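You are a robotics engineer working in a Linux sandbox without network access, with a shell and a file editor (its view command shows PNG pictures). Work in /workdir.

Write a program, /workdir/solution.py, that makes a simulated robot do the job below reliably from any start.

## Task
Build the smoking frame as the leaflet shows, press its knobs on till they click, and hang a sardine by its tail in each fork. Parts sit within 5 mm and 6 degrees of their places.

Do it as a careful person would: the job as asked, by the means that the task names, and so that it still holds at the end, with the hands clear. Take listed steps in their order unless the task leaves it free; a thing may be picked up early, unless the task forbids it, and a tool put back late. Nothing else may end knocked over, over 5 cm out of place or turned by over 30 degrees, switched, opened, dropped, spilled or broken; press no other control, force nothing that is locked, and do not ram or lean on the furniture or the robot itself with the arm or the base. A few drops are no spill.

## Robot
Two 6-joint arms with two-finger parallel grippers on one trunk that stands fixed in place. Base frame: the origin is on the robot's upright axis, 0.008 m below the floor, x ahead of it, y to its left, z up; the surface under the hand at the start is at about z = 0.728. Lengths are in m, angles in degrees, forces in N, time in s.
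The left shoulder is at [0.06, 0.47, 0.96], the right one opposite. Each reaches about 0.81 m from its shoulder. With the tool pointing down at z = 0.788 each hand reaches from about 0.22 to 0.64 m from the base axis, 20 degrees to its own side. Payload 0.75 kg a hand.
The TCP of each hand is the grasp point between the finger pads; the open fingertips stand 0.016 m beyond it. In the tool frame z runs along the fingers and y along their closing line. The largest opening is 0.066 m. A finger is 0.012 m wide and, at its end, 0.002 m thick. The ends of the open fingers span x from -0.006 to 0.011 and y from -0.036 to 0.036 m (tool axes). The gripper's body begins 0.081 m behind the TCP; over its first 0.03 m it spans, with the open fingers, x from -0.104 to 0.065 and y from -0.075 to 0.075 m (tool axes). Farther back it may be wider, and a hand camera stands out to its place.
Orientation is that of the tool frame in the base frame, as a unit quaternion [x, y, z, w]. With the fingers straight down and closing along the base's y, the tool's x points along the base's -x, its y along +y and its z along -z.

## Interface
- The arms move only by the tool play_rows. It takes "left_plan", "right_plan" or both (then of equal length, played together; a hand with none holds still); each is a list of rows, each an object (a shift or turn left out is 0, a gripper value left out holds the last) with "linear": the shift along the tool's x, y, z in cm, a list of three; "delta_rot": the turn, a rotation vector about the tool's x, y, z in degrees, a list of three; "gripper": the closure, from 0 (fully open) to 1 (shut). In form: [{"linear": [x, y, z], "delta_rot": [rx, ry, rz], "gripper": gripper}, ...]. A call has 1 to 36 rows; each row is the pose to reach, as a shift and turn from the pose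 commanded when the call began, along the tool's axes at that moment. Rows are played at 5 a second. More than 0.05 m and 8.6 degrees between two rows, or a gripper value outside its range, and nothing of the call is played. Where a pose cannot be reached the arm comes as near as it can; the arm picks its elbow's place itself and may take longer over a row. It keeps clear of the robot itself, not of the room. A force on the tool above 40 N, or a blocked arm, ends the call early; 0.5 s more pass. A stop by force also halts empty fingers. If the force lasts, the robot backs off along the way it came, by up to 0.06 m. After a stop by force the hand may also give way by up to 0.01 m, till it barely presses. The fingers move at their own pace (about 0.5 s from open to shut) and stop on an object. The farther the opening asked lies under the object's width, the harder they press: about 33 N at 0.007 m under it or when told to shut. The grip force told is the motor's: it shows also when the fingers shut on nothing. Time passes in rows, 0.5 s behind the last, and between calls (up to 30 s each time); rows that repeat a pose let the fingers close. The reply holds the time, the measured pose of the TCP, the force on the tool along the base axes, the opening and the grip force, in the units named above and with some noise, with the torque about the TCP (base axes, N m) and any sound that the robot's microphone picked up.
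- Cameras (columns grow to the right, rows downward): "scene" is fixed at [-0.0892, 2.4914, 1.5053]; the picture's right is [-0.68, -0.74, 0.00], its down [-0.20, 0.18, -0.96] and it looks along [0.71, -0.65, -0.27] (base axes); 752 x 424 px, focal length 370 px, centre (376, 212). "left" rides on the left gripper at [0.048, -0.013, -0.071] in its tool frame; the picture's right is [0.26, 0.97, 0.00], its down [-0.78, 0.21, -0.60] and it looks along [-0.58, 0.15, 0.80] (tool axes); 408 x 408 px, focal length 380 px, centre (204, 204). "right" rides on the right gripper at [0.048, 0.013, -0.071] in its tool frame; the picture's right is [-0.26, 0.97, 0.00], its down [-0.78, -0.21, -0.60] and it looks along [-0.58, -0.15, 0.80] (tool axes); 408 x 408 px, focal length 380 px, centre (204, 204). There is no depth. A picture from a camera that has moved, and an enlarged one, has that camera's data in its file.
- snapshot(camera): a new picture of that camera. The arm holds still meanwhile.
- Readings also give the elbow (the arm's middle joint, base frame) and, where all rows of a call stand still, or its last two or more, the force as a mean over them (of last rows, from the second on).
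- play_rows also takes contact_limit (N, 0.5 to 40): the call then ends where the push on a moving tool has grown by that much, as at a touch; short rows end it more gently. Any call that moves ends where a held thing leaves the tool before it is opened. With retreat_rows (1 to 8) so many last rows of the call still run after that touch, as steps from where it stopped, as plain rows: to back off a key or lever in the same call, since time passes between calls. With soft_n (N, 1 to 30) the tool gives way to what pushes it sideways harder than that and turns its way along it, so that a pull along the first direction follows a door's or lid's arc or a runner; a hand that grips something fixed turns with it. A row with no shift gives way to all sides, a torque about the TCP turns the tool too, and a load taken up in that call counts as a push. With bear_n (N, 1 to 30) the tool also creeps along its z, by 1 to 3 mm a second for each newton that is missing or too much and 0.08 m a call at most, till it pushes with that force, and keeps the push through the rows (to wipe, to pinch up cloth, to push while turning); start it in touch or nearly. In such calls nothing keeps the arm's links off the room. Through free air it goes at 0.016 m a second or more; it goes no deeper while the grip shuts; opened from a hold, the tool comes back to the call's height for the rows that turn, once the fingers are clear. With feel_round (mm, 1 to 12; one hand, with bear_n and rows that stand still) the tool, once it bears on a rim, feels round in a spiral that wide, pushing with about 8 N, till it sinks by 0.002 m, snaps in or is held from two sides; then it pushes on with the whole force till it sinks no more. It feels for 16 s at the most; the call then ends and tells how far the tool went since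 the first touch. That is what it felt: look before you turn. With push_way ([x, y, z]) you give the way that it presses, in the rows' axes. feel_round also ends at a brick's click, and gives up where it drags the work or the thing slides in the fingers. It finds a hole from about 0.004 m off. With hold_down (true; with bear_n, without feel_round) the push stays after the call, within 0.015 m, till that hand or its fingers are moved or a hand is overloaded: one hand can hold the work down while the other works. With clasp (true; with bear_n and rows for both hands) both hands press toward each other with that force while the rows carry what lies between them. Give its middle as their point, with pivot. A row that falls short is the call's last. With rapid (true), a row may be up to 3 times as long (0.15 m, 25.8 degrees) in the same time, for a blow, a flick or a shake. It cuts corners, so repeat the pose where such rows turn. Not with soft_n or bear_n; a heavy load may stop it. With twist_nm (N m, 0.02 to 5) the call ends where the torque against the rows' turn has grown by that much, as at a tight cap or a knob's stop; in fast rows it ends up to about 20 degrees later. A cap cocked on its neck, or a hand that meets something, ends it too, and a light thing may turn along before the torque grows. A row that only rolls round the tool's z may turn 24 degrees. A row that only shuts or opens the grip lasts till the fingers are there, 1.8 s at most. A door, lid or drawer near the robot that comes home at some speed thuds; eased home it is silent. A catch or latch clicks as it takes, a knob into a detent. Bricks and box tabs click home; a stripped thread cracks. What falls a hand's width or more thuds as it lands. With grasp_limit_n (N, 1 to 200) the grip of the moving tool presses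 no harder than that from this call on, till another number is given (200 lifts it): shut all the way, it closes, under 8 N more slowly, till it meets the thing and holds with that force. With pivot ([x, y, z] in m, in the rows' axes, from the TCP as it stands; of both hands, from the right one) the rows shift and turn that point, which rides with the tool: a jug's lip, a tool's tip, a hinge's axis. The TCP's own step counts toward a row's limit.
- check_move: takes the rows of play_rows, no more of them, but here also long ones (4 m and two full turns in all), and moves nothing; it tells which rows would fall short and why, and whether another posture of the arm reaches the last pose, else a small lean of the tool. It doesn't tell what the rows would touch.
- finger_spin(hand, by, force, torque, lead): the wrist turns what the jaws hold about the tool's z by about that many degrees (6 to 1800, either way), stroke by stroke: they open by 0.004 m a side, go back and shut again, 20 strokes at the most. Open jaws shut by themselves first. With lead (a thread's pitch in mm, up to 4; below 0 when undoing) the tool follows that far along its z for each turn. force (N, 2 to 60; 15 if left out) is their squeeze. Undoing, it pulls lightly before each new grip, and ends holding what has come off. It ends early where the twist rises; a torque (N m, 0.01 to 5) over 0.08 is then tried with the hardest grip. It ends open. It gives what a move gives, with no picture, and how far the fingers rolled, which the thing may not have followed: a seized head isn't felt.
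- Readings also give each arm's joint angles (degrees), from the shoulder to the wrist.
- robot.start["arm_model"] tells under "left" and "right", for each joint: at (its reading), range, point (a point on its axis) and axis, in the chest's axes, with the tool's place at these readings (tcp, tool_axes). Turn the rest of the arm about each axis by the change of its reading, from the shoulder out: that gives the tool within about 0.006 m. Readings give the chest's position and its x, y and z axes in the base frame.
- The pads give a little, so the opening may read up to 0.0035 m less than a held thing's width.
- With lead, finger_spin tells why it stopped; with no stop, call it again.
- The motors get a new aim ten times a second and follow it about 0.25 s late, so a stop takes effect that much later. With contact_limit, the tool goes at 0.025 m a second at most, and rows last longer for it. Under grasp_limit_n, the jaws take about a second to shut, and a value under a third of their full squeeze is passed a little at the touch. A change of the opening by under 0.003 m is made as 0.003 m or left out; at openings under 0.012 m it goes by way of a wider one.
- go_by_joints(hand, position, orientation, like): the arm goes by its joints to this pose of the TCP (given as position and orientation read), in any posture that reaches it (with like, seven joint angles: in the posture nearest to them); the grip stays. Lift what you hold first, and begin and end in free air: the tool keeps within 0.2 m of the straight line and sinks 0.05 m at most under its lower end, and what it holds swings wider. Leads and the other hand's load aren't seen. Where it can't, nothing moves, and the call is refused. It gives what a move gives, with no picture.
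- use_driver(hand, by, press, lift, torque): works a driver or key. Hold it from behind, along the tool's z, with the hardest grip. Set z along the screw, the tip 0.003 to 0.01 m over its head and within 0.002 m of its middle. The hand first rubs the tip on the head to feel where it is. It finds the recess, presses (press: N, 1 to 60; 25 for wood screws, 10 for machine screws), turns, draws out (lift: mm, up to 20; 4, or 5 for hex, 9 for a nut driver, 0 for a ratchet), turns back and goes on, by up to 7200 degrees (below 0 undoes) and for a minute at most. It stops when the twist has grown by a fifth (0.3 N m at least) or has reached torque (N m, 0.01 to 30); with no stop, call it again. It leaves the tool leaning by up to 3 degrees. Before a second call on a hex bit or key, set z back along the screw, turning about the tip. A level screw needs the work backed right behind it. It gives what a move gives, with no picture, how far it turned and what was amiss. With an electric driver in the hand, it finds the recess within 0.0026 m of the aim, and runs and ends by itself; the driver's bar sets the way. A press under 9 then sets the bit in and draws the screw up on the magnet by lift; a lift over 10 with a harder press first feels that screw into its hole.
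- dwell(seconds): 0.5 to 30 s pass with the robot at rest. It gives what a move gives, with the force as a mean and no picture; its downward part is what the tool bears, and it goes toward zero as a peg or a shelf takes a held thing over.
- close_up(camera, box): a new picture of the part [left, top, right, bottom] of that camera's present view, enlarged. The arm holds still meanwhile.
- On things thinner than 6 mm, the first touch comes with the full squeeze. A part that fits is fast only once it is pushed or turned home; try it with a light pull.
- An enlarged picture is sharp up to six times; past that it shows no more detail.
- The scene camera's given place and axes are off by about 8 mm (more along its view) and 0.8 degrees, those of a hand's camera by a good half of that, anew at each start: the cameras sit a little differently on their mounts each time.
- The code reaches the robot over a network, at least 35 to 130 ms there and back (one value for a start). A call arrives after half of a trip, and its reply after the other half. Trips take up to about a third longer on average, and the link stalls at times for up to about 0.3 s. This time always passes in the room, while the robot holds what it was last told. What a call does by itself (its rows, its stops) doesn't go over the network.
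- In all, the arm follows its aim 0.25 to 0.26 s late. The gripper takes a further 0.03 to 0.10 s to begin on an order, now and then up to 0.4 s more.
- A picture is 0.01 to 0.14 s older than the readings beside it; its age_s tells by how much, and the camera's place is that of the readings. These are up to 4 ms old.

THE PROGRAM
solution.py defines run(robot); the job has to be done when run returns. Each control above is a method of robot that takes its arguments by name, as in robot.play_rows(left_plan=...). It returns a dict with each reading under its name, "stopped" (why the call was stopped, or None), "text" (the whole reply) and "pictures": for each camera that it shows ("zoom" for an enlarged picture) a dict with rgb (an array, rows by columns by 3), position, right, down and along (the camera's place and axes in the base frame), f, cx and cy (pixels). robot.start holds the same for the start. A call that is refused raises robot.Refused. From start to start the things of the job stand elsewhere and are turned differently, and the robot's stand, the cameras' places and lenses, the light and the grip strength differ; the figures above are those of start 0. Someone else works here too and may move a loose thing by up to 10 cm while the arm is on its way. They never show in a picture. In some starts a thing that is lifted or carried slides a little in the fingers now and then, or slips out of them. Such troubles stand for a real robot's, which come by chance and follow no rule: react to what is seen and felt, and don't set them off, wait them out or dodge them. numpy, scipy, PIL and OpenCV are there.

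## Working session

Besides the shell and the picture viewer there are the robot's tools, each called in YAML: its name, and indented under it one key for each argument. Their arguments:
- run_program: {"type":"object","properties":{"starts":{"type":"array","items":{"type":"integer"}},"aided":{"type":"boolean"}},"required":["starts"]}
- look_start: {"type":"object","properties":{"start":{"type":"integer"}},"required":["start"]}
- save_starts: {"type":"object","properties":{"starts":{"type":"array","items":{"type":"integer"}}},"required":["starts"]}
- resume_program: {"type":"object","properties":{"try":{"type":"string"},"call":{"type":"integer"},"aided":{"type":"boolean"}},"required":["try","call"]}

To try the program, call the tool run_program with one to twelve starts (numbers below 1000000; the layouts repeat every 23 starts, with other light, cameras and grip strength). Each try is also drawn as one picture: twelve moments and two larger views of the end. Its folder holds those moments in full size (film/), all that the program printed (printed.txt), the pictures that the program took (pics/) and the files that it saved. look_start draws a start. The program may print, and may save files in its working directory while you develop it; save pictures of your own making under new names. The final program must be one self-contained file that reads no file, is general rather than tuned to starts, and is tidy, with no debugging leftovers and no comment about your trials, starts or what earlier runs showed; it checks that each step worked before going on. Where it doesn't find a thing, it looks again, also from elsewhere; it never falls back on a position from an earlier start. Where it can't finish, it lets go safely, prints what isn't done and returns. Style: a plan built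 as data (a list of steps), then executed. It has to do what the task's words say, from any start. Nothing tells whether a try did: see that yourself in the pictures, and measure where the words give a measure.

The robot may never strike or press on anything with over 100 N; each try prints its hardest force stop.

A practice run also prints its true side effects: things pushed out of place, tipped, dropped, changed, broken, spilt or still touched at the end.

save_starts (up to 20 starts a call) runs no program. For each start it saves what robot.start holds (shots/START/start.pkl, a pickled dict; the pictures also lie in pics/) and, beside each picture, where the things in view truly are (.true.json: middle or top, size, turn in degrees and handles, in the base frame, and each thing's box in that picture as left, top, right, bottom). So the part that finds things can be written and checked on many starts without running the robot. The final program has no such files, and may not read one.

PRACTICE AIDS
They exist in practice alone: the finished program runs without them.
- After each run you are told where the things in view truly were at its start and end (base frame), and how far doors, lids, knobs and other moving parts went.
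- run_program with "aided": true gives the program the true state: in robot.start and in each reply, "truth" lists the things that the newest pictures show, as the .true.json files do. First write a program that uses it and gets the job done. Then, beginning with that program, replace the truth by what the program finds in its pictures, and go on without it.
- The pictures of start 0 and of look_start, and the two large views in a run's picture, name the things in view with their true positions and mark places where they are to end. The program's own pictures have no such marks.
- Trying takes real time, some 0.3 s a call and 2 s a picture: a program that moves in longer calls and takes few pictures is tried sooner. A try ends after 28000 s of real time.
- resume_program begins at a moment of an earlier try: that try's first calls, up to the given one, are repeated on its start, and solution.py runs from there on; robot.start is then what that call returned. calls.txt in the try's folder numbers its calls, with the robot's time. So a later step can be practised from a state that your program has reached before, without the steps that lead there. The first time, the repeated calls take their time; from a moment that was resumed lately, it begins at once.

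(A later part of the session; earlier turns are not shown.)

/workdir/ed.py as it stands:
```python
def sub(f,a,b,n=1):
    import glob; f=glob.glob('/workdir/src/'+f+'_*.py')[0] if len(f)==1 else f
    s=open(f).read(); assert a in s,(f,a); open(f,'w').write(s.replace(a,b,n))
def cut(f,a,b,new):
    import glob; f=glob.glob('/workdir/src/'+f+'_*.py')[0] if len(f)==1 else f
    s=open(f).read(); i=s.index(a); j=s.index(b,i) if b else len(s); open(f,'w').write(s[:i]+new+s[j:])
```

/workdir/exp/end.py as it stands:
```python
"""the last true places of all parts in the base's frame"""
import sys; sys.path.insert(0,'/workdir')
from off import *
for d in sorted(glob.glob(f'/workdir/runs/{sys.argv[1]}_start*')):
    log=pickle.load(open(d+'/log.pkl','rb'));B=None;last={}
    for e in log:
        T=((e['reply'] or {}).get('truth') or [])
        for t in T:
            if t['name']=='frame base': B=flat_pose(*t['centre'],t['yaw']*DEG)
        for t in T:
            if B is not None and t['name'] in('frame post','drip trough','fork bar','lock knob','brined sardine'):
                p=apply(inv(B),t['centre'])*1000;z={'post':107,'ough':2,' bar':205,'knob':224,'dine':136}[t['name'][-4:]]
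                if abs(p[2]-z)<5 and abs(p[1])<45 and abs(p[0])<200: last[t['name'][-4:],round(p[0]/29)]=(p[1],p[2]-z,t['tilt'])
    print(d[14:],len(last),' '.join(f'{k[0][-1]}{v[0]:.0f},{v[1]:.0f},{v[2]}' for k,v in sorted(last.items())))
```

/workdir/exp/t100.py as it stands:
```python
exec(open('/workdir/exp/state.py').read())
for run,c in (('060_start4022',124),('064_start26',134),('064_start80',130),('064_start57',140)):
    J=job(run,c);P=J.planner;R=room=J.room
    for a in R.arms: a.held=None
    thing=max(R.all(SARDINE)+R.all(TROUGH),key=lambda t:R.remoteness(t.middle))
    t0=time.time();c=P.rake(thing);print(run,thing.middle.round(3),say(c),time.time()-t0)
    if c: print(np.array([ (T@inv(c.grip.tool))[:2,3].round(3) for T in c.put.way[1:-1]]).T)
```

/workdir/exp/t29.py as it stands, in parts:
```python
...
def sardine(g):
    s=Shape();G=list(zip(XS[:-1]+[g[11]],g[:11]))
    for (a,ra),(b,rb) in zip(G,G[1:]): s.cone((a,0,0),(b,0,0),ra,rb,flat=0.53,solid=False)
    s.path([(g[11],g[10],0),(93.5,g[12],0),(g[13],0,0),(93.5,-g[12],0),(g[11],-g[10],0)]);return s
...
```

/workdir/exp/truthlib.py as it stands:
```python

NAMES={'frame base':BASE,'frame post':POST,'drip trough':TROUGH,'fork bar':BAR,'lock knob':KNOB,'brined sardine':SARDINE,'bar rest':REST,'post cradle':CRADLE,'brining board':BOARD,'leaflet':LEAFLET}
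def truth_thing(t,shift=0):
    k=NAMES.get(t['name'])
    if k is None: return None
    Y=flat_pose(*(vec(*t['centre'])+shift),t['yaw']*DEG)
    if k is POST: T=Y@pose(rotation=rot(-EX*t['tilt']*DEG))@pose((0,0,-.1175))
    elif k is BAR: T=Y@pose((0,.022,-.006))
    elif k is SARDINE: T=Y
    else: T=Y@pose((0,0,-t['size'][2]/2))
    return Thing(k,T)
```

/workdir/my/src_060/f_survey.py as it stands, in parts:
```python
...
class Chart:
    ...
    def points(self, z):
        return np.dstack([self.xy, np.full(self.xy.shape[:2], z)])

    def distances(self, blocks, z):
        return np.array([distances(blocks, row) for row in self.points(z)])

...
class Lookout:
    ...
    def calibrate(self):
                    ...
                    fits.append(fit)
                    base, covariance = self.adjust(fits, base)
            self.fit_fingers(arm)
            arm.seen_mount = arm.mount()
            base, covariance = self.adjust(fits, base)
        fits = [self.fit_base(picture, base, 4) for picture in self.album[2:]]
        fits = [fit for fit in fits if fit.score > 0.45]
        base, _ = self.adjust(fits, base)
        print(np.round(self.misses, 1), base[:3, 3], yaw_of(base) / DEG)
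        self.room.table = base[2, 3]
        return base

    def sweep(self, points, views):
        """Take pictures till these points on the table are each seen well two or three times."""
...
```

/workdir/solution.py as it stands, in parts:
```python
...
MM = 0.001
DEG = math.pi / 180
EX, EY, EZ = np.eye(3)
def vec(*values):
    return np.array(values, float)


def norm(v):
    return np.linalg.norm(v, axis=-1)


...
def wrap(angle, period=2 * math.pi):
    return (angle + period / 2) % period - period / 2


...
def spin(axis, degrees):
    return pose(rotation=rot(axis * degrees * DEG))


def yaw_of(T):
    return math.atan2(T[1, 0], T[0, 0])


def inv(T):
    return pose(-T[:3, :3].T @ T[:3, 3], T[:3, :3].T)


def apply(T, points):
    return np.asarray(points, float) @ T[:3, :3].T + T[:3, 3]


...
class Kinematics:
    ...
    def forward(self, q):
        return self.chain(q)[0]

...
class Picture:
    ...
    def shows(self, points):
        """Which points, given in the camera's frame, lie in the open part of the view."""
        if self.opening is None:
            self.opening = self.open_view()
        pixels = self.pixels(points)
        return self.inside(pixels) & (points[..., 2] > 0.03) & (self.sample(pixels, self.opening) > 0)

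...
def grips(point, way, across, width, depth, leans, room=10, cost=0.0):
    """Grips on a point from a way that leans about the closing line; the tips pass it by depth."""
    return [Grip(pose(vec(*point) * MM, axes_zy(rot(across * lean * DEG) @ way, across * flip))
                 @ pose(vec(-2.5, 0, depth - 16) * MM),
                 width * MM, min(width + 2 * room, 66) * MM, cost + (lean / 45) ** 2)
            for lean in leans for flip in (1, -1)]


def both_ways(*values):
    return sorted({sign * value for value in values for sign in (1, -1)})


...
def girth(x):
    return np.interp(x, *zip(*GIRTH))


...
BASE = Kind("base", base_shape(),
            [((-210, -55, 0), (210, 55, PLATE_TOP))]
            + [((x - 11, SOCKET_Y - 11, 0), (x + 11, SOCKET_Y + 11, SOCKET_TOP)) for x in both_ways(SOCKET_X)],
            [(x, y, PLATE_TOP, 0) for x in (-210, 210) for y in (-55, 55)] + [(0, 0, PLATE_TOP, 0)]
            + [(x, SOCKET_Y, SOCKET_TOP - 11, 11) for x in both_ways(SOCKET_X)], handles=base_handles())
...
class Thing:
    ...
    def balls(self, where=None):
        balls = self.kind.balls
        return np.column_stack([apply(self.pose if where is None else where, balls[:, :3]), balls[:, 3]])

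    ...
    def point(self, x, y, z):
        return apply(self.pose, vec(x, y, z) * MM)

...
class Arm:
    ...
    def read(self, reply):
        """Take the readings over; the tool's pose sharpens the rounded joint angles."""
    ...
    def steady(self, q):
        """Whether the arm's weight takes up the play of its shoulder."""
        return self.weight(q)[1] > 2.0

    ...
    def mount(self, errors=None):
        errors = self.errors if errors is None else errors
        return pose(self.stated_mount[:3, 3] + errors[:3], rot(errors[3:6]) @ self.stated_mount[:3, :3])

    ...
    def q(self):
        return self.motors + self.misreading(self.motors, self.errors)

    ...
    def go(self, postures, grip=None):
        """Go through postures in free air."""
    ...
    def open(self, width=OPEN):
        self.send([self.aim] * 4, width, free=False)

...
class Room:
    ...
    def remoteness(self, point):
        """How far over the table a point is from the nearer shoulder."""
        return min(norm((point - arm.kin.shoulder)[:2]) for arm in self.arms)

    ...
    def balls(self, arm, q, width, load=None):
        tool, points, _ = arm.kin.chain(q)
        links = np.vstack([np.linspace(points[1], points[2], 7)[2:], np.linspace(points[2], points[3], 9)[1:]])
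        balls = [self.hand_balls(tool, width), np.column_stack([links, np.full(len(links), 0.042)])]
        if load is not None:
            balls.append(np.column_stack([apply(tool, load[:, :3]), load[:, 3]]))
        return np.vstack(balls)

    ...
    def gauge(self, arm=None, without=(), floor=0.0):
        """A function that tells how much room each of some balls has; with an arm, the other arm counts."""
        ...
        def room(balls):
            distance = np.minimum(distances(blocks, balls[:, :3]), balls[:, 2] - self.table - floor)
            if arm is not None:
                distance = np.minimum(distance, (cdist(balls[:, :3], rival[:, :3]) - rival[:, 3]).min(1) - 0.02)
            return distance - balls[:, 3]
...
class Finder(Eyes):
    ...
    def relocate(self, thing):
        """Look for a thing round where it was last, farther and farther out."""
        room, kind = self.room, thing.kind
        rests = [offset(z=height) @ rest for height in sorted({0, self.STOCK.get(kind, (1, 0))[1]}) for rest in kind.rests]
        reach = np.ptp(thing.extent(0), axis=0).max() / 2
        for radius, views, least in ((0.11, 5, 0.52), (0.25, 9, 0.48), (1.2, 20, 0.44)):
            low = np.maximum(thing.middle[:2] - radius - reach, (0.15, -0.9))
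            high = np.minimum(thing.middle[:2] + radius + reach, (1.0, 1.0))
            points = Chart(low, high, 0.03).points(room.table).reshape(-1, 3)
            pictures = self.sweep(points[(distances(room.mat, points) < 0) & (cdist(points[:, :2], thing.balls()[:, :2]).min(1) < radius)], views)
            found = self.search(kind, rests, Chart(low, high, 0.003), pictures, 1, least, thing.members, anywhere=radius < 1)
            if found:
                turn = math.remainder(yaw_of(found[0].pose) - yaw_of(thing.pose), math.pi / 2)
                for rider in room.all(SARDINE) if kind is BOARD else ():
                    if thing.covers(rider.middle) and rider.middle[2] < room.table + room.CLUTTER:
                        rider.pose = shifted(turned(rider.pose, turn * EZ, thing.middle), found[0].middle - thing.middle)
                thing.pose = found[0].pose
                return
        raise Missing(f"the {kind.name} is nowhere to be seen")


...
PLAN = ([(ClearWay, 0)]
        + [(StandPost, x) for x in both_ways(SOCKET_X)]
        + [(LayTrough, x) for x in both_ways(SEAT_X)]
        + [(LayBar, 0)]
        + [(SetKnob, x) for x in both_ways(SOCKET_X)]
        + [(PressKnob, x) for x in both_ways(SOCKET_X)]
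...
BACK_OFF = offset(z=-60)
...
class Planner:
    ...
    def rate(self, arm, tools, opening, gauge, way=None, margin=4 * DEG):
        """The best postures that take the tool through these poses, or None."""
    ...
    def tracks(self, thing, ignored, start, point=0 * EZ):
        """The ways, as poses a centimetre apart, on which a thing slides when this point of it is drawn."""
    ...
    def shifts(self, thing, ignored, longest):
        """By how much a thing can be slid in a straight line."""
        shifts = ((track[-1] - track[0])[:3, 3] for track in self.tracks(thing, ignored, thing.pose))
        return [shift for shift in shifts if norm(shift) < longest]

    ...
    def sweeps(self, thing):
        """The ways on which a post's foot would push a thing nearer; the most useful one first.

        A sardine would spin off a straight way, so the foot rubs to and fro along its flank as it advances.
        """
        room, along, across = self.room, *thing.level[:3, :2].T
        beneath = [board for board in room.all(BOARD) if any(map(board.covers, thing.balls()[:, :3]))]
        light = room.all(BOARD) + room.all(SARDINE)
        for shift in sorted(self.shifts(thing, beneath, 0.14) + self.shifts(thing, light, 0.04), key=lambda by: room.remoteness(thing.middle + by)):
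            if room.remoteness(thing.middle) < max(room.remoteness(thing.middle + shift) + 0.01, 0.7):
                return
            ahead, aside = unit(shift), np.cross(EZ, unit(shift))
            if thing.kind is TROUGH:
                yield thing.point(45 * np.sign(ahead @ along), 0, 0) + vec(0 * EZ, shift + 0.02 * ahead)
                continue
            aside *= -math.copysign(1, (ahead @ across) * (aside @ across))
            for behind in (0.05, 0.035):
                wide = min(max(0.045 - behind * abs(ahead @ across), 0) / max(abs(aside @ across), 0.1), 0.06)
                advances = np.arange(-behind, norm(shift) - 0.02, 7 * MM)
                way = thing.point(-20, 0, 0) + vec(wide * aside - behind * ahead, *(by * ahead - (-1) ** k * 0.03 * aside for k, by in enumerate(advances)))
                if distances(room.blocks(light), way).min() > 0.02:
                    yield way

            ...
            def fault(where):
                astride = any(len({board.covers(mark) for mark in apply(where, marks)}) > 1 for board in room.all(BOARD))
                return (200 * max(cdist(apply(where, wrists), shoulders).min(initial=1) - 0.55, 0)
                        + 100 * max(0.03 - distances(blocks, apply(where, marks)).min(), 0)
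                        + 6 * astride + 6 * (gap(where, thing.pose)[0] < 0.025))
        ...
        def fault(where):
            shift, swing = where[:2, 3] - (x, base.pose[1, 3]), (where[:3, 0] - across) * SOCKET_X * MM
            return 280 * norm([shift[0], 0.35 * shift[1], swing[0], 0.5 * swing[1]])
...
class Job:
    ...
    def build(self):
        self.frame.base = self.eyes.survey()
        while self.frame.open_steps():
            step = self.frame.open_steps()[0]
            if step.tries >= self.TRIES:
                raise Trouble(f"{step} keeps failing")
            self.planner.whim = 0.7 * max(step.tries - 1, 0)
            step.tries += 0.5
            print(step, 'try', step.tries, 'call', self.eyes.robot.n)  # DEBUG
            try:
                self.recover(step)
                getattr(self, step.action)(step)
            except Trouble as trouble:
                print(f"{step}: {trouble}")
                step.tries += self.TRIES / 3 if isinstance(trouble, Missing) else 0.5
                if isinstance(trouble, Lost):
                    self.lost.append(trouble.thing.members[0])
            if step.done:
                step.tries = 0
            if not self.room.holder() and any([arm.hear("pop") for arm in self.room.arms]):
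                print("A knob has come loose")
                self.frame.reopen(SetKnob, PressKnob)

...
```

```bash
cd /workdir && cp -r src my/src_069 && sed -n 306,318p src/f_survey.py && sed -i 's|        print(np.round(self.misses, 1), base\[:3, 3\], yaw_of(base) / DEG)|&  # DEBUG|' src/f_survey.py && cat > final.sh <<'E'
#!/bin/bash
cd /workdir; cat src/[a-y]_*.py | grep -v '# DEBUG$' > solution.py; python3 -m py_compile solution.py
E
chmod +x final.sh && ./final.sh && wc solution.py && cat > exp/lint.py <<'E'
import ast,collections,re,builtins
s=open('/workdir/solution.py').read();t=ast.parse(s)
words=collections.Counter(re.findall(r'[A-Za-z_][A-Za-z_0-9]*',s))
loads=collections.Counter([n.id for n in ast.walk(t) if isinstance(n,ast.Name) and isinstance(n.ctx,ast.Load)]+[n.attr for n in ast.walk(t) if isinstance(n,ast.Attribute) and isinstance(n.ctx,ast.Load)]+[n.value for n in ast.walk(t) if isinstance(n,ast.Constant) and isinstance(n.value,str)])
for n in ast.walk(t):
    if isinstance(n,(ast.FunctionDef,ast.ClassDef)) and not loads[n.name] and not n.name.startswith('__'): print('unused def',n.name,n.lineno)
    if isinstance(n,(ast.Import,ast.ImportFrom)):
        for a in n.names:
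            if not loads[(a.asname or a.name).split('.')[0]]: print('unused import',a.name)
    if isinstance(n,ast.Attribute) and isinstance(n.ctx,ast.Store) and not loads[n.attr]: print('unused attr',n.attr,n.lineno)
    if isinstance(n,ast.Name) and isinstance(n.ctx,ast.Store) and not loads[n.id] and n.id!='_': print('unused name',n.id,n.lineno)
    if isinstance(n,ast.FunctionDef):
        L={m.id for m in ast.walk(n) if isinstance(m,ast.Name) and isinstance(m.ctx,ast.Load)}
        for m in ast.walk(n):
            if isinstance(m,ast.Name) and isinstance(m.ctx,ast.Store) and m.id not in L and m.id!='_': print('unused local',m.id,m.lineno)
        for a in n.args.args:
            if a.arg not in L and a.arg not in('self',): print('unused arg',n.name,a.arg,n.lineno)
defined={n.id for n in ast.walk(t) if isinstance(n,ast.Name) and isinstance(n.ctx,ast.Store)}|{n.name for n in ast.walk(t) if isinstance(n,(ast.FunctionDef,ast.ClassDef,ast.ExceptHandler))}|{a.arg for a in ast.walk(t) if isinstance(a,ast.arg)}|{(a.asname or a.name) for n in ast.walk(t) if isinstance(n,(ast.Import,ast.ImportFrom)) for a in n.names}|set(dir(builtins))
for n in ast.walk(t):
    if isinstance(n,ast.Name) and n.id not in defined: print('undefined',n.id,n.lineno)
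print('long',[(i+1,len(l)) for i,l in enumerate(s.split('\n')) if len(l)>150])
E
python3 exp/lint.py; grep -n -i "print(\|open(\|truth\|debug\|trial\|start [0-9]\|earlier run\|pickle" solution.py; sed -n 1,45p solution.py
```

```text
                    fits.append(fit)
                    base, covariance = self.adjust(fits, base)
            self.fit_fingers(arm)
            arm.seen_mount = arm.mount()
            base, covariance = self.adjust(fits, base)
        fits = [self.fit_base(picture, base, 4) for picture in self.album[2:]]
        fits = [fit for fit in fits if fit.score > 0.45]
        base, _ = self.adjust(fits, base)
        print(np.round(self.misses, 1), base[:3, 3], yaw_of(base) / DEG)
        self.room.table = base[2, 3]
        return base

    def sweep(self, points, views):
  3095  19258 156148 solution.py
unused def wrap 38
unused def on_plane 337
unused arg spots bar 2163
unused arg spots knob 2184
long [(2536, 152), (2587, 156)]
1273:    def open(self, width=OPEN):
2268:    def reopen(self, *sorts):
2751:        arm.open(grip.opening)
2937:        arm.open(thing.grip.opening)
2985:        self.frame.reopen(Review)
3002:            self.frame.reopen(Review)
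3029:        self.frame.reopen(HangSardine)
3066:                print(f"{step}: {trouble}")
3073:                print("A knob has come loose")
3074:                self.frame.reopen(SetKnob, PressKnob)
3092:        print(f"Giving up: {trouble}")
3095:        print(f"Not done: {step}")
import collections
import contextlib
import copy
import functools
import itertools
import math
import re

import cv2
import numpy as np
from scipy import linalg, ndimage, optimize
from scipy.spatial import ConvexHull
from scipy.spatial.distance import cdist
from scipy.spatial.transform import Rotation

# ---------------------------------------------------------------------------
# Geometry: poses are 4 x 4 matrices, lengths are metres, angles are radians
# ---------------------------------------------------------------------------

MM = 0.001
DEG = math.pi / 180
EX, EY, EZ = np.eye(3)


def vec(*values):
    return np.array(values, float)


def norm(v):
    return np.linalg.norm(v, axis=-1)


def unit(v):
    v = np.asarray(v, float)
    return v / np.maximum(np.linalg.norm(v, axis=-1, keepdims=True), 1e-12)


def wrap(angle, period=2 * math.pi):
    return (angle + period / 2) % period - period / 2


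def rot(vector):
    return cv2.Rodrigues(np.asarray(vector, float))[0]
```

```bash
cd /workdir && grep -v "# DEBUG" src/h_steps.py
```

```text
# ---------------------------------------------------------------------------
# The steps of the job: where each thing goes, by which ways, and what is looked at
# ---------------------------------------------------------------------------

class Way:
    """A thing's poses, measured from its place.

    The entry leads to the three poses of the core: the thing is looked at in the first, aimed finely
    in the second, and is in its place in the third. The close eases it into the pose in which it is let go.
    Facing tells whether the fingers have to point along the place's y or against it.
    """

    def __init__(self, core, cost=0.0, entry=(), close=(), facing=0):
        self.entry, self.core, self.close, self.cost, self.facing = entry, core, close, cost, facing
        self.path = [*entry, *core, *close]


def hanging_ways(hanging):
    """A sardine's ways into a fork: from the fork's side, or tail first through the frame and back."""
    ways = []
    for turn, yaw in itertools.product(SARDINE.turns, both_ways(0, 12)):
        def poses(*points):
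            return [offset(y=y, z=z) @ spin(EZ, yaw) @ spin(EX, pitch) @ hanging @ turn for y, z, pitch in points]
        close = poses((0, 3.5, 0), (0, 0.5, 0))
        ways.append(Way(poses((-51, 6, 0), (-42, 6, 0), (-4, 3.5, 0)), (yaw / 12) ** 2, close=close, facing=1))
        ways += [Way(poses((-51, 6, pitch), (-42, 6, pitch), (-8, 4, pitch / 2)), (yaw / 12) ** 2 + pitch / 25,
                     poses((110, -10, pitch), (70, z, pitch), (y, z, pitch)), close, facing=-1)
                 for y, z, pitch in ((-37, -37, 22), (-30, -34, 34), (-23, -31, 44))]
    return ways


class Step:
    """One thing brought to its place, x millimetres along the frame."""

    action = "bring"
    kind = None
    tip = (0, 0, 0)               # the thing's point that has to meet its place
    slack = (0.8, 0.8, 1.8)       # how finely that point is aimed, mm
    twist_slack = (0.7, 0.7, 5)   # and the thing's turn, degrees
    upright = np.eye(4)           # its pose in its place
    play = (2, 2, 3, 2, 2, 0)     # how far it is likely to settle from that, mm and degrees
    allowed = (3.5, 3.5, 3.5, 4, 4, 4)   # and how far it may
    slip = (3, 1.5, 2, 1.5, 3, 1.5)      # how far it is likely to be off in the hand
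    rises = (10, 45)              # how steeply the other hand looks down on it, degrees
    ways = []

    def __init__(self, frame, x=0):
        self.frame, self.x = frame, x
        self.thing, self.watcher, self.done, self.tries = None, None, False, 0

    def __str__(self):
        return f"the {self.kind.name} at {self.x:+.0f} mm along the frame"

    def urgent(self):
        """Whether the other things of its kind would bar the way to its place."""
        return False

    def mates(self):
        """The parts that the thing goes into or onto."""
        return [self.frame.base] + self.frame.parts(TROUGH)

    def sight_place(self, measure):
        """Measure the place and tie the pictures' cameras to it."""
        self.frame.sight(measure, [self.frame.base], self.place(), (2.5, 2.5, 2, 0, 0, 0.2))

    def tools(self, poses, thing):
        """The tool's poses that bring the held thing to these ones, which are measured from its place."""
        return [self.place() @ T @ thing.grip.tool for T in poses]

    def seat(self, thing):
        """The pose that the thing has in its place, turned as nearly as it is now."""
        return min((self.place() @ self.upright @ turn for turn in self.kind.turns), key=lambda T: gap(T, thing.pose)[1])

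    def met(self, thing, T):
        """Whether a held thing has come to this pose, which is measured from its place."""
        now, tip = inv(self.place()) @ thing.pose, vec(*self.tip) * MM
        turn = np.abs(rotvec(now[:3, :3] @ T[:3, :3].T)) / DEG
        return norm(apply(now, tip) - apply(T, tip)) < 6 * MM and all(turn < 0.8 * vec(*self.allowed[3:]))

    def beside(self, thing):
        """Whether this is a thing of its kind that is nearly in its place, which no other has taken."""
        return thing.kind is self.kind and not self.thing and gap(self.seat(thing), thing.pose)[0] < 0.06


class ClearWay(Step):
    action = "clear"

    def __str__(self):
        return "the clearing of the posts' surroundings"


class StandPost(Step):
    kind = POST
    ways = [Way([offset(z=z) @ turn for z in (46, 33, 3)]) for turn in SPINS]

    def place(self):
        return self.frame.base.pose @ offset(self.x, SOCKET_Y, PLATE_TOP)

    def spots(self, post):
        return [self.frame.base.around(self.x, SOCKET_Y, SOCKET_TOP, 55), post.around(0, 0, COLLAR, 50)]


class LayTrough(Step):
    kind = TROUGH
    slack, twist_slack, rises = (1.2, 1.2, 2), (1.5, 1.0, 0.8), (30, 70)
    play, allowed = (2, 2, 2, 3, 1.5, 1.5), (4.2, 4.2, 2.6, 4, 1.8, 4)
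    ways = [Way([offset(y=25 * np.sign(tilt), z=z) @ spin(EX, -tilt) @ offset(y=-25 * np.sign(tilt)) @ turn
                 for z in (32, 9, 1.5)], abs(tilt) / 6) for turn in SPINS[::9] for tilt in both_ways(0, 6, 12, 18, 24)]

    def place(self):
        return self.frame.base.pose @ offset(self.x, SEAT_Y, PLATE_TOP)

    def spots(self, trough):
        return [trough.around(x, 0, 12, 70) for x in (-60, 60)]


class LayBar(Step):
    kind = BAR
    twist_slack, rises = (1.0, 0.45, 0.3), (20, 60)
    play, allowed = (1, 1, 3, 3, 0.8, 0.3), (3.5, 3.5, 3.5, 10, 1.2, 1.2)
    ways = [Way([offset(z=z) for z in (40, 29, 3)])]

    def mates(self):
        return self.frame.parts(POST)

    def place(self):
        a, b = (self.frame.part(POST, x) for x in both_ways(SOCKET_X))
        a, b = (post.point(0, 0, POST_LENGTH) - EZ * (POST_LENGTH - COLLAR) * MM for post in (a, b))
        return flat_pose(*(a + b) / 2, math.atan2(*(b - a)[1::-1]))

    def spots(self, bar):
        return [post.around(0, 0, POST_LENGTH, 50) for post in self.mates()]

    def sight_place(self, measure):
        for post in self.mates():
            measure(post, post.pose, (0.7, 0.7, 1.5, 0.8, 0.8, 0)).anchor(post.pose)


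class SetKnob(Step):
    kind = KNOB
    rises = (0, 30)
    upright = offset(z=3)
    play, allowed = (1, 1, 3, 3, 3, 0), (3.5, 3.5, 8, 10, 10, 4)
    ways = [Way([offset(z=z) @ turn for z in (30, 20, 7)]) for turn in SPINS]

    def mates(self):
        return [self.frame.part(POST, self.x), self.frame.part(BAR)]

    def place(self):
        return self.frame.part(POST, self.x).pose @ offset(z=COLLAR + BAR_HEIGHT)

    def spots(self, knob):
        return [self.frame.part(POST, self.x).around(0, 0, POST_LENGTH, 55)]

    def sight_place(self, measure):
        self.frame.sight(measure, self.mates(), self.place(), (2, 2, 1.5, 0.3, 0.3, 0.3))
        with contextlib.suppress(Lost):
            measure(self.frame.part(POST, self.x), self.place(), (0.5, 0.5, 0.3, 0.1, 0.1, 0))


class PressKnob(Step):
    action = "press"
    force = None   # at which it clicked

    def __str__(self):
        return f"the press on the knob at {self.x:+.0f} mm along the frame"


class HangSardine(Step):
    kind = SARDINE
    tip = (NECK, 0, 0)
    slack, twist_slack, rises = (1, 2, 1.5), (3, 3, 4), (18, 55)
    upright = pose(rotation=axes_zy(EY, EX)) @ offset(-NECK)
    play, allowed = (1.5, 6, 2, 3, 3, 8), (6, 31, 7, 20, 20, 45)
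    slip = (3, 1.5, 2, 6, 4, 5)
    ways = hanging_ways(upright)
    redone = 0

    def urgent(self):
        return self.frame.faces_away() and abs(self.x) == max(FORKS)

    def mates(self):
        return self.frame.parts(BAR)

    def place(self):
        return self.frame.part(BAR).pose @ offset(self.x, -15, 1)

    def spots(self, sardine):
        fork = self.frame.part(BAR).around(self.x, -30, 5, 60)
        return [np.vstack([sardine.around(NECK + 8, 0, 0, 60), fork]), sardine.around(-65, 0, 0, 65)]

    def sight_place(self, measure):
        self.frame.sight(measure, self.mates(), self.place(), (2, 2.5, 1.5, 1.5, 0.3, 0.4))


class Tidy(Step):
    action = "tidy"

    def __str__(self):
        return "the return of the boards"


class Review(Step):
    action = "review"

    def __str__(self):
        return "the last look at the sardines"


PLAN = ([(ClearWay, 0)]
        + [(StandPost, x) for x in both_ways(SOCKET_X)]
        + [(LayTrough, x) for x in both_ways(SEAT_X)]
        + [(LayBar, 0)]
        + [(SetKnob, x) for x in both_ways(SOCKET_X)]
        + [(PressKnob, x) for x in both_ways(SOCKET_X)]
        + [(HangSardine, x) for x in sorted(FORKS, key=abs, reverse=True)]
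        + [(Tidy, 0), (Review, 0)])


class Frame:
    """The smoking frame, as far as it is built."""

    def __init__(self):
        self.base = None
        self.steps = [step(self, x) for step, x in PLAN]

    def open_steps(self):
        return [step for step in self.steps if not step.done]

    def end_on(self):
        return abs(self.base.pose[0, 0]) > 0.45

    def faces_away(self):
        return self.base.pose[1, 0] > 0.6

    def reopen(self, *sorts):
        for step in self.steps:
            step.done = step.done and not isinstance(step, sorts)

    def whole(self):
        return [self.base] + [step.thing for step in self.steps if step.thing]

    def group(self, parts):
        """Some parts as one rigid thing, in the base's frame."""
        group = Thing(copy.copy(BASE), self.base.pose)
        group.kind.shape, group.members = Shape(), parts
        for part in parts:
            group.kind.shape.add(part.kind.shape, inv(group.pose) @ part.pose)
        return group

    def move(self, where, parts):
        """Take note that these parts have moved as the base would by going there."""
        change = where @ inv(self.base.pose)
        for part in parts:
            part.pose = change @ part.pose

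    def sight(self, measure, parts, about, sigma):
        """Measure the frame, or its swaying top, by some parts, and tie the pictures' cameras to them."""
        try:
            fit = measure(self.group(parts), about, sigma)
        except Lost:
            raise Lost(self.base) from None
        where = between(self.base.pose, fit.pose, 0.5 if norm(fit.x[:3]) < 5 * MM else 1)
        self.move(where, [part for part in self.whole() if self.base in parts or part.kind not in (BASE, TROUGH)])
        fit.anchor(where)

    def parts(self, kind):
        return [step.thing for step in self.steps if step.kind is kind and step.thing]

    def part(self, kind, x=0):
        return next(step.thing for step in self.steps if step.kind is kind and step.x == x)
```

```bash
cd /workdir && awk 'length>140 && !/# DEBUG/{print FILENAME":"FNR": "$0}' src/*.py; grep -n "def on_plane" -B2 -A7 src/*.py; grep -n "on_plane\|wrap(" exp/dbg.py exp/harness.py off.py exp/state.py exp/end.py
```

```text
src/c_parts.py:202:     for (end, outward, cost), skew, roll in itertools.product(((-72, -1, 1), (-26, 0, 0), (48, 1, 1)), both_ways(0, 25, 42, 52), both_ways(0, 8, 16)):
src/c_parts.py:205:             found += grips((x, 0, -4.5), -T[:3, 2], T[:3, 1], 2 * girth(x), 4, outward * vec(30, 42, 50) if skew else both_ways(0, 15, 30, 42, 50),
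src/f_survey.py:146:                 if abs(q[4]) > 22 * DEG and abs(q[3]) < 110 * DEG and arm.steady(q) and gauge(self.room.balls(arm, q, arm.OPEN)).min() > 0.05:
src/f_survey.py:295:             candidates.sort(key=lambda q: -min(6, arm.lens.shows(apply(inv(arm.kin.forward(q) @ arm.mount()) @ base, BASE.balls[:, :3])).sum()))
src/g_eyes.py:168:         guesses = [where for rest in rests for where in chart.matches(pictures, ground, kind, shifted(rest, room.table * EZ), allowed, count + 2)]
src/g_eyes.py:224:             pictures = self.sweep(points[(distances(room.mat, points) < 0) & (cdist(points[:, :2], thing.balls()[:, :2]).min(1) < radius)], views)
src/i_plan.py:141:         return [Choice(pick.cost, arm, thing, grips[k], pick) for arm in self.room.arms for k, pick in self.picks(arm, thing, grips).items()]
src/i_plan.py:169:         return min(sardine.point(x, *side * touch)[2] - apply(tool, [(edge * MM, side * grip.width / 2, 16 * MM) for edge in (-2, 8)])[:, 2].min()
src/i_plan.py:220:         endings = [[spin(EX, way * angle) for angle in (10, 20, 30)] for way in (1, -1)] if abs((thing.pose - thing.level)[2, 1]) > 0.5 else [[]]
src/i_plan.py:233:                     tracks[key] = sorted(((fault(track[-1]) + len(track) / 5, track) for track in self.tracks(thing, ignored, swing @ thing.pose, point)
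src/i_plan.py:273:         for shift in sorted(self.shifts(thing, beneath, 0.14) + self.shifts(thing, light, 0.04), key=lambda by: room.remoteness(thing.middle + by)):
src/i_plan.py:284:                 way = thing.point(-20, 0, 0) + vec(wide * aside - behind * ahead, *(by * ahead - (-1) ** k * 0.03 * aside for k, by in enumerate(advances)))
src/i_plan.py:317:                 option = self.rate(arm, [tool @ BACK_OFF] + way, grip.opening, self.room.gauge(without=[board]), [inv(tool) @ T for T in way])
src/b_vision.py-137-        return np.concatenate([flat, np.ones_like(flat[..., :1])], -1) @ self.camera[:3, :3].T
src/b_vision.py-138-
src/b_vision.py:139:    def on_plane(self, pixels, z):
src/b_vision.py-140-        rays = self.rays(pixels)
src/b_vision.py-141-        return self.camera[:3, 3] + rays * (z - self.camera[2, 3]) / rays[..., 2:]
src/b_vision.py-142-
src/b_vision.py-143-    def inside(self, pixels, border=3):
src/b_vision.py-144-        return np.all((pixels >= border) & (pixels <= self.size - 1 - border), axis=-1)
src/b_vision.py-145-
src/b_vision.py-146-    def sample(self, pixels, image=None):
```

```bash
cd /workdir && sed -n 198,208p src/c_parts.py; sed -n 143,149p src/f_survey.py; sed -n 290,298p src/f_survey.py; grep -n "\.rays(" src/*.py
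```

```text
def sardine_handles():
    """By the head, the middle or the tail's root; a hand from askew behind an end turns the fish into line as it shuts."""
    found = []
    for (end, outward, cost), skew, roll in itertools.product(((-72, -1, 1), (-26, 0, 0), (48, 1, 1)), both_ways(0, 25, 42, 52), both_ways(0, 8, 16)):
        x, T = end * (1 - abs(skew) / 200), spin(EZ, skew) @ spin(EX, roll)
        if outward or not skew:
            found += grips((x, 0, -4.5), -T[:3, 2], T[:3, 1], 2 * girth(x), 4, outward * vec(30, 42, 50) if skew else both_ways(0, 15, 30, 42, 50),
                           room=6 + abs(skew) / 2.5, cost=cost + (roll / 12) ** 2 + (skew / 40) ** 4)
    return found

            R = axes_zy(-back, self.rng.normal(size=3)) @ rot(-EX * 9 * DEG)
            tool = pose(target + back * self.rng.uniform(*distances), R) @ inv(arm.mount())
            for q in arm.kin.solutions(tool, 10 * DEG):
                if abs(q[4]) > 22 * DEG and abs(q[3]) < 110 * DEG and arm.steady(q) and gauge(self.room.balls(arm, q, arm.OPEN)).min() > 0.05:
                    found.append(q)
            if len(found) >= count:
                break
        base, covariance = self.adjust(fits, flat_pose(*fits[0].found[:2, 3], self.room.table, yaw_of(fits[0].found)))
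        for arm in sorted(self.arms, key=lambda a: a is not fits[0].picture.arm):
            self.park(self.room.other(arm))
            far = max(0.6, norm(base[:3, 3] - arm.kin.shoulder) - 0.25)
            candidates = self.viewpoints(arm, base[:3, 3], (0.3, far), flattest=20, count=300)
            candidates.sort(key=lambda q: -min(6, arm.lens.shows(apply(inv(arm.kin.forward(q) @ arm.mount()) @ base, BASE.balls[:, :3])).sum()))
            del candidates[120:]
            for _ in range(min(self.VIEWS, len(candidates))):
                q, blur = self.telling_view(arm, candidates, base, covariance)
src/b_vision.py:140:        rays = self.rays(pixels)
src/b_vision.py:313:        across = np.vstack([unit(np.cross(s.picture.rays(s.at), s.picture.rays(s.at + s.along))) for s in self.sightings])
```

```bash
cd /workdir && python3 - <<'E'
from ed import *
sub('a','import collections\n','''"""Build the smoking frame, press its knobs on till they click, and hang a sardine by its tail in each fork.

The arms first calibrate their joints and cameras on the frame's base, and find all things by fitting
their shapes to pictures. Then the steps of PLAN are executed in order. In each, one hand carries a thing
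while the other hand's camera measures it against its place, before it goes in and after it is let go.
A step that fails is tried again, once whatever has moved or fallen has been found anew.
"""

import collections
''')
cut('b','    def on_plane','    def inside','')
sub('g','math.remainder(yaw_of(found[0].pose) - yaw_of(thing.pose), math.pi / 2)','wrap(yaw_of(found[0].pose) - yaw_of(thing.pose), math.pi / 2)')
sub('g','''"""Look for a thing round where it was last, farther and farther out."""''','''"""Look for a thing round where it was last, farther and farther out; the sardines on a board go with it."""''')
sub('c','''    found = []
    for (end, outward, cost), skew, roll in itertools.product(((-72, -1, 1), (-26, 0, 0), (48, 1, 1)), both_ways''','''    found, places = [], ((-72, -1, 1), (-26, 0, 0), (48, 1, 1))
    for (end, outward, cost), skew, roll in itertools.product(places, both_ways''')
sub('c','''            found += grips((x, 0, -4.5), -T[:3, 2], T[:3, 1], 2 * girth(x), 4, outward * vec(30, 42, 50) if skew else both_ways(0, 15, 30, 42, 50),
''','''            leans = outward * vec(30, 42, 50) if skew else both_ways(0, 15, 30, 42, 50)
            found += grips((x, 0, -4.5), -T[:3, 2], T[:3, 1], 2 * girth(x), 4, leans,
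''')
sub('f','''                if abs(q[4]) > 22 * DEG and abs(q[3]) < 110 * DEG and arm.steady(q) and gauge(self.room.balls(arm, q, arm.OPEN)).min() > 0.05:
''','''                if (abs(q[4]) > 22 * DEG and abs(q[3]) < 110 * DEG and arm.steady(q)
                        and gauge(self.room.balls(arm, q, arm.OPEN)).min() > 0.05):
''')
sub('f','''            candidates.sort(key=lambda q: -min(6, arm.lens.shows(apply(inv(arm.kin.forward(q) @ arm.mount()) @ base, BASE.balls[:, :3])).sum()))
''','''            marks = apply(base, BASE.balls[:, :3])
            candidates.sort(key=lambda q: -min(6, arm.lens.shows(apply(inv(arm.kin.forward(q) @ arm.mount()), marks)).sum()))
''')
sub('g','''        guesses = [where for rest in rests for where in chart''','''        guesses = [where for rest in rests
                   for where in chart''')
sub('g','''            pictures = self.sweep(points[(distances(room.mat, points) < 0) & (cdist(points[:, :2], thing.balls()[:, :2]).min(1) < radius)], views)
''','''            near = cdist(points[:, :2], thing.balls()[:, :2]).min(1) < radius
            pictures = self.sweep(points[near & (distances(room.mat, points) < 0)], views)
''')
sub('i','''grips[k], pick) for arm in self.room.arms for k''','''grips[k], pick)
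                for arm in self.room.arms for k''')
sub('i','''        return min(sardine.point(x, *side * touch)[2] - apply(tool, [(edge * MM, side * grip.width / 2, 16 * MM) for edge in (-2, 8)])[:, 2].min()
                   for side in (1, -1)) / MM
''','''        tips = {side: apply(tool, [(edge * MM, side * grip.width / 2, 16 * MM) for edge in (-2, 8)]) for side in (1, -1)}
        return min(sardine.point(x, *side * touch)[2] - tip[:, 2].min() for side, tip in tips.items()) / MM
''')
sub('i','''        endings = [[spin(EX, way * angle) for angle in (10, 20, 30)] for way in (1, -1)] if abs((thing.pose - thing.level)[2, 1]) > 0.5 else [[]]
''','''        on_edge = abs((thing.pose - thing.level)[2, 1]) > 0.5
        endings = [[spin(EX, way * angle) for angle in (10, 20, 30)] for way in (1, -1)] if on_edge else [[]]
''')
sub('i','''                    tracks[key] = sorted(((fault(track[-1]) + len(track) / 5, track) for track in self.tracks(thing, ignored, swing @ thing.pose, point)
''','''                    tracks[key] = sorted(((fault(track[-1]) + len(track) / 5, track)
                                          for track in self.tracks(thing, ignored, swing @ thing.pose, point)
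''')
sub('i','''        for shift in sorted(self.shifts(thing, beneath, 0.14) + self.shifts(thing, light, 0.04), key=lambda by: room.remoteness(thing.middle + by)):
''','''        shifts = self.shifts(thing, beneath, 0.14) + self.shifts(thing, light, 0.04)
        for shift in sorted(shifts, key=lambda by: room.remoteness(thing.middle + by)):
''')
sub('i','''                advances = np.arange(-behind, norm(shift) - 0.02, 7 * MM)
                way = thing.point(-20, 0, 0) + vec(wide * aside - behind * ahead, *(by * ahead - (-1) ** k * 0.03 * aside for k, by in enumerate(advances)))
''','''                zigzag = [by * ahead - (-1) ** k * 0.03 * aside for k, by in enumerate(np.arange(-behind, norm(shift) - 0.02, 7 * MM))]
                way = thing.point(-20, 0, 0) + vec(wide * aside - behind * ahead, *zigzag)
''')
sub('i','''                option = self.rate(arm, [tool @ BACK_OFF] + way, grip.opening, self.room.gauge(without=[board]), [inv(tool) @ T for T in way])
''','''                free = self.room.gauge(without=[board])
                option = self.rate(arm, [tool @ BACK_OFF] + way, grip.opening, free, [inv(tool) @ T for T in way])
''')
sub('h',"the clearing of the posts' surroundings","the clearing of the frame's surroundings")
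sub('j','''    except Trouble as trouble:
        print(f"Giving up: {trouble}")''','''    except Exception as trouble:   # whatever went wrong, the hands still have to let go safely
        print(f"Giving up: {trouble!r}")''')
E
./final.sh; python3 exp/lint.py; python3 exp/t100.py 2>&1 | grep start; cp solution.py my/final_1.py; grep -n "def __init__" -A22 src/f_survey.py | head -40
```

```text
unused arg spots bar 2172
unused arg spots knob 2193
long []
060_start4022 [ 0.776 -0.035  0.736] right post cost 16.9 at [ -6.   0. 156.] skew -0 lean/roll [50. -0.] q [ 36.  42. 109.  90.  42.  39.] 2.557905673980713
064_start26 [0.77  0.024 0.738] left post cost 14.4 at [ -7.   0. 155.] skew -0 lean/roll [42.  0.] q [-51.  59.  65.  21.  93.  27.] 9.081913709640503
064_start80 [0.739 0.054 0.739] left post cost 10.9 at [ -5.   0. 153.] skew -0 lean/roll [42. -0.] q [-63.  47.  91.  23.  80.  22.] 0.7716305255889893
064_start57 [ 0.774 -0.042  0.733] right post cost 5.2 at [ -7.   0. 152.] skew -0 lean/roll [30.  0.] q [  0.  26. 134.  78.  28.  41.] 1.1670141220092773
26:    def __init__(self, low, high, cell):
27-        self.low, self.cell = vec(*low), cell
28-        self.xy = np.stack(np.meshgrid(*(np.arange(a, b, cell) for a, b in zip(low, high)), indexing="ij"), -1)
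29-
30-    def points(self, z):
31-        return np.dstack([self.xy, np.full(self.xy.shape[:2], z)])
32-
33-    def distances(self, blocks, z):
34-        return np.array([distances(blocks, row) for row in self.points(z)])
35-
36-    def at(self, values, xy):
37-        """The values of the cells nearest to these points."""
38-        cells = np.clip(np.round((xy - self.low) / self.cell).astype(int), 0, np.subtract(values.shape, 1))
39-        return values[cells[..., 0], cells[..., 1]]
40-
41-    def plain(self, pictures, z, ground=greenness):
42-        """On a plane, -1 where the colour is that of the ground, 1 where it is not and 0 where unseen."""
43-        points, total, weights = self.points(z), 0, 1e-3
44-        for p in pictures:
45-            weight = sharpness(p, p.camera, points)
46-            total, weights = total + weight * (1 - 2 * ground(p.sample(p.project(points)))), weights + weight
47-        return (total / weights).astype(np.float32)
48-
--
116:    def __init__(self, robot):
117-        self.robot = robot
118-        self.arms = [Arm(robot, "left"), Arm(robot, "right")]
119-        self.room = Room(self.arms)
120-        self.rng = np.random.default_rng(1)
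121-        self.album = [arm.lens for arm in self.arms]
122-
123-    def travel(self, arm, goal, insist=True):
124-        """Take the arm to a posture through free air; if need be, an idle other arm makes way."""
125-        way, other = Route(self.room, arm, goal).find(), self.room.other(arm)
126-        if way is None and insist and not other.bound_for:
127-            self.park(other, False)
128-            way = Route(self.room, arm, goal).find()
129-        if way is None:
130-            raise Trouble(f"no free way for the {arm.side} arm")
131-        arm.go(way, None if arm.held else arm.OPEN)
```

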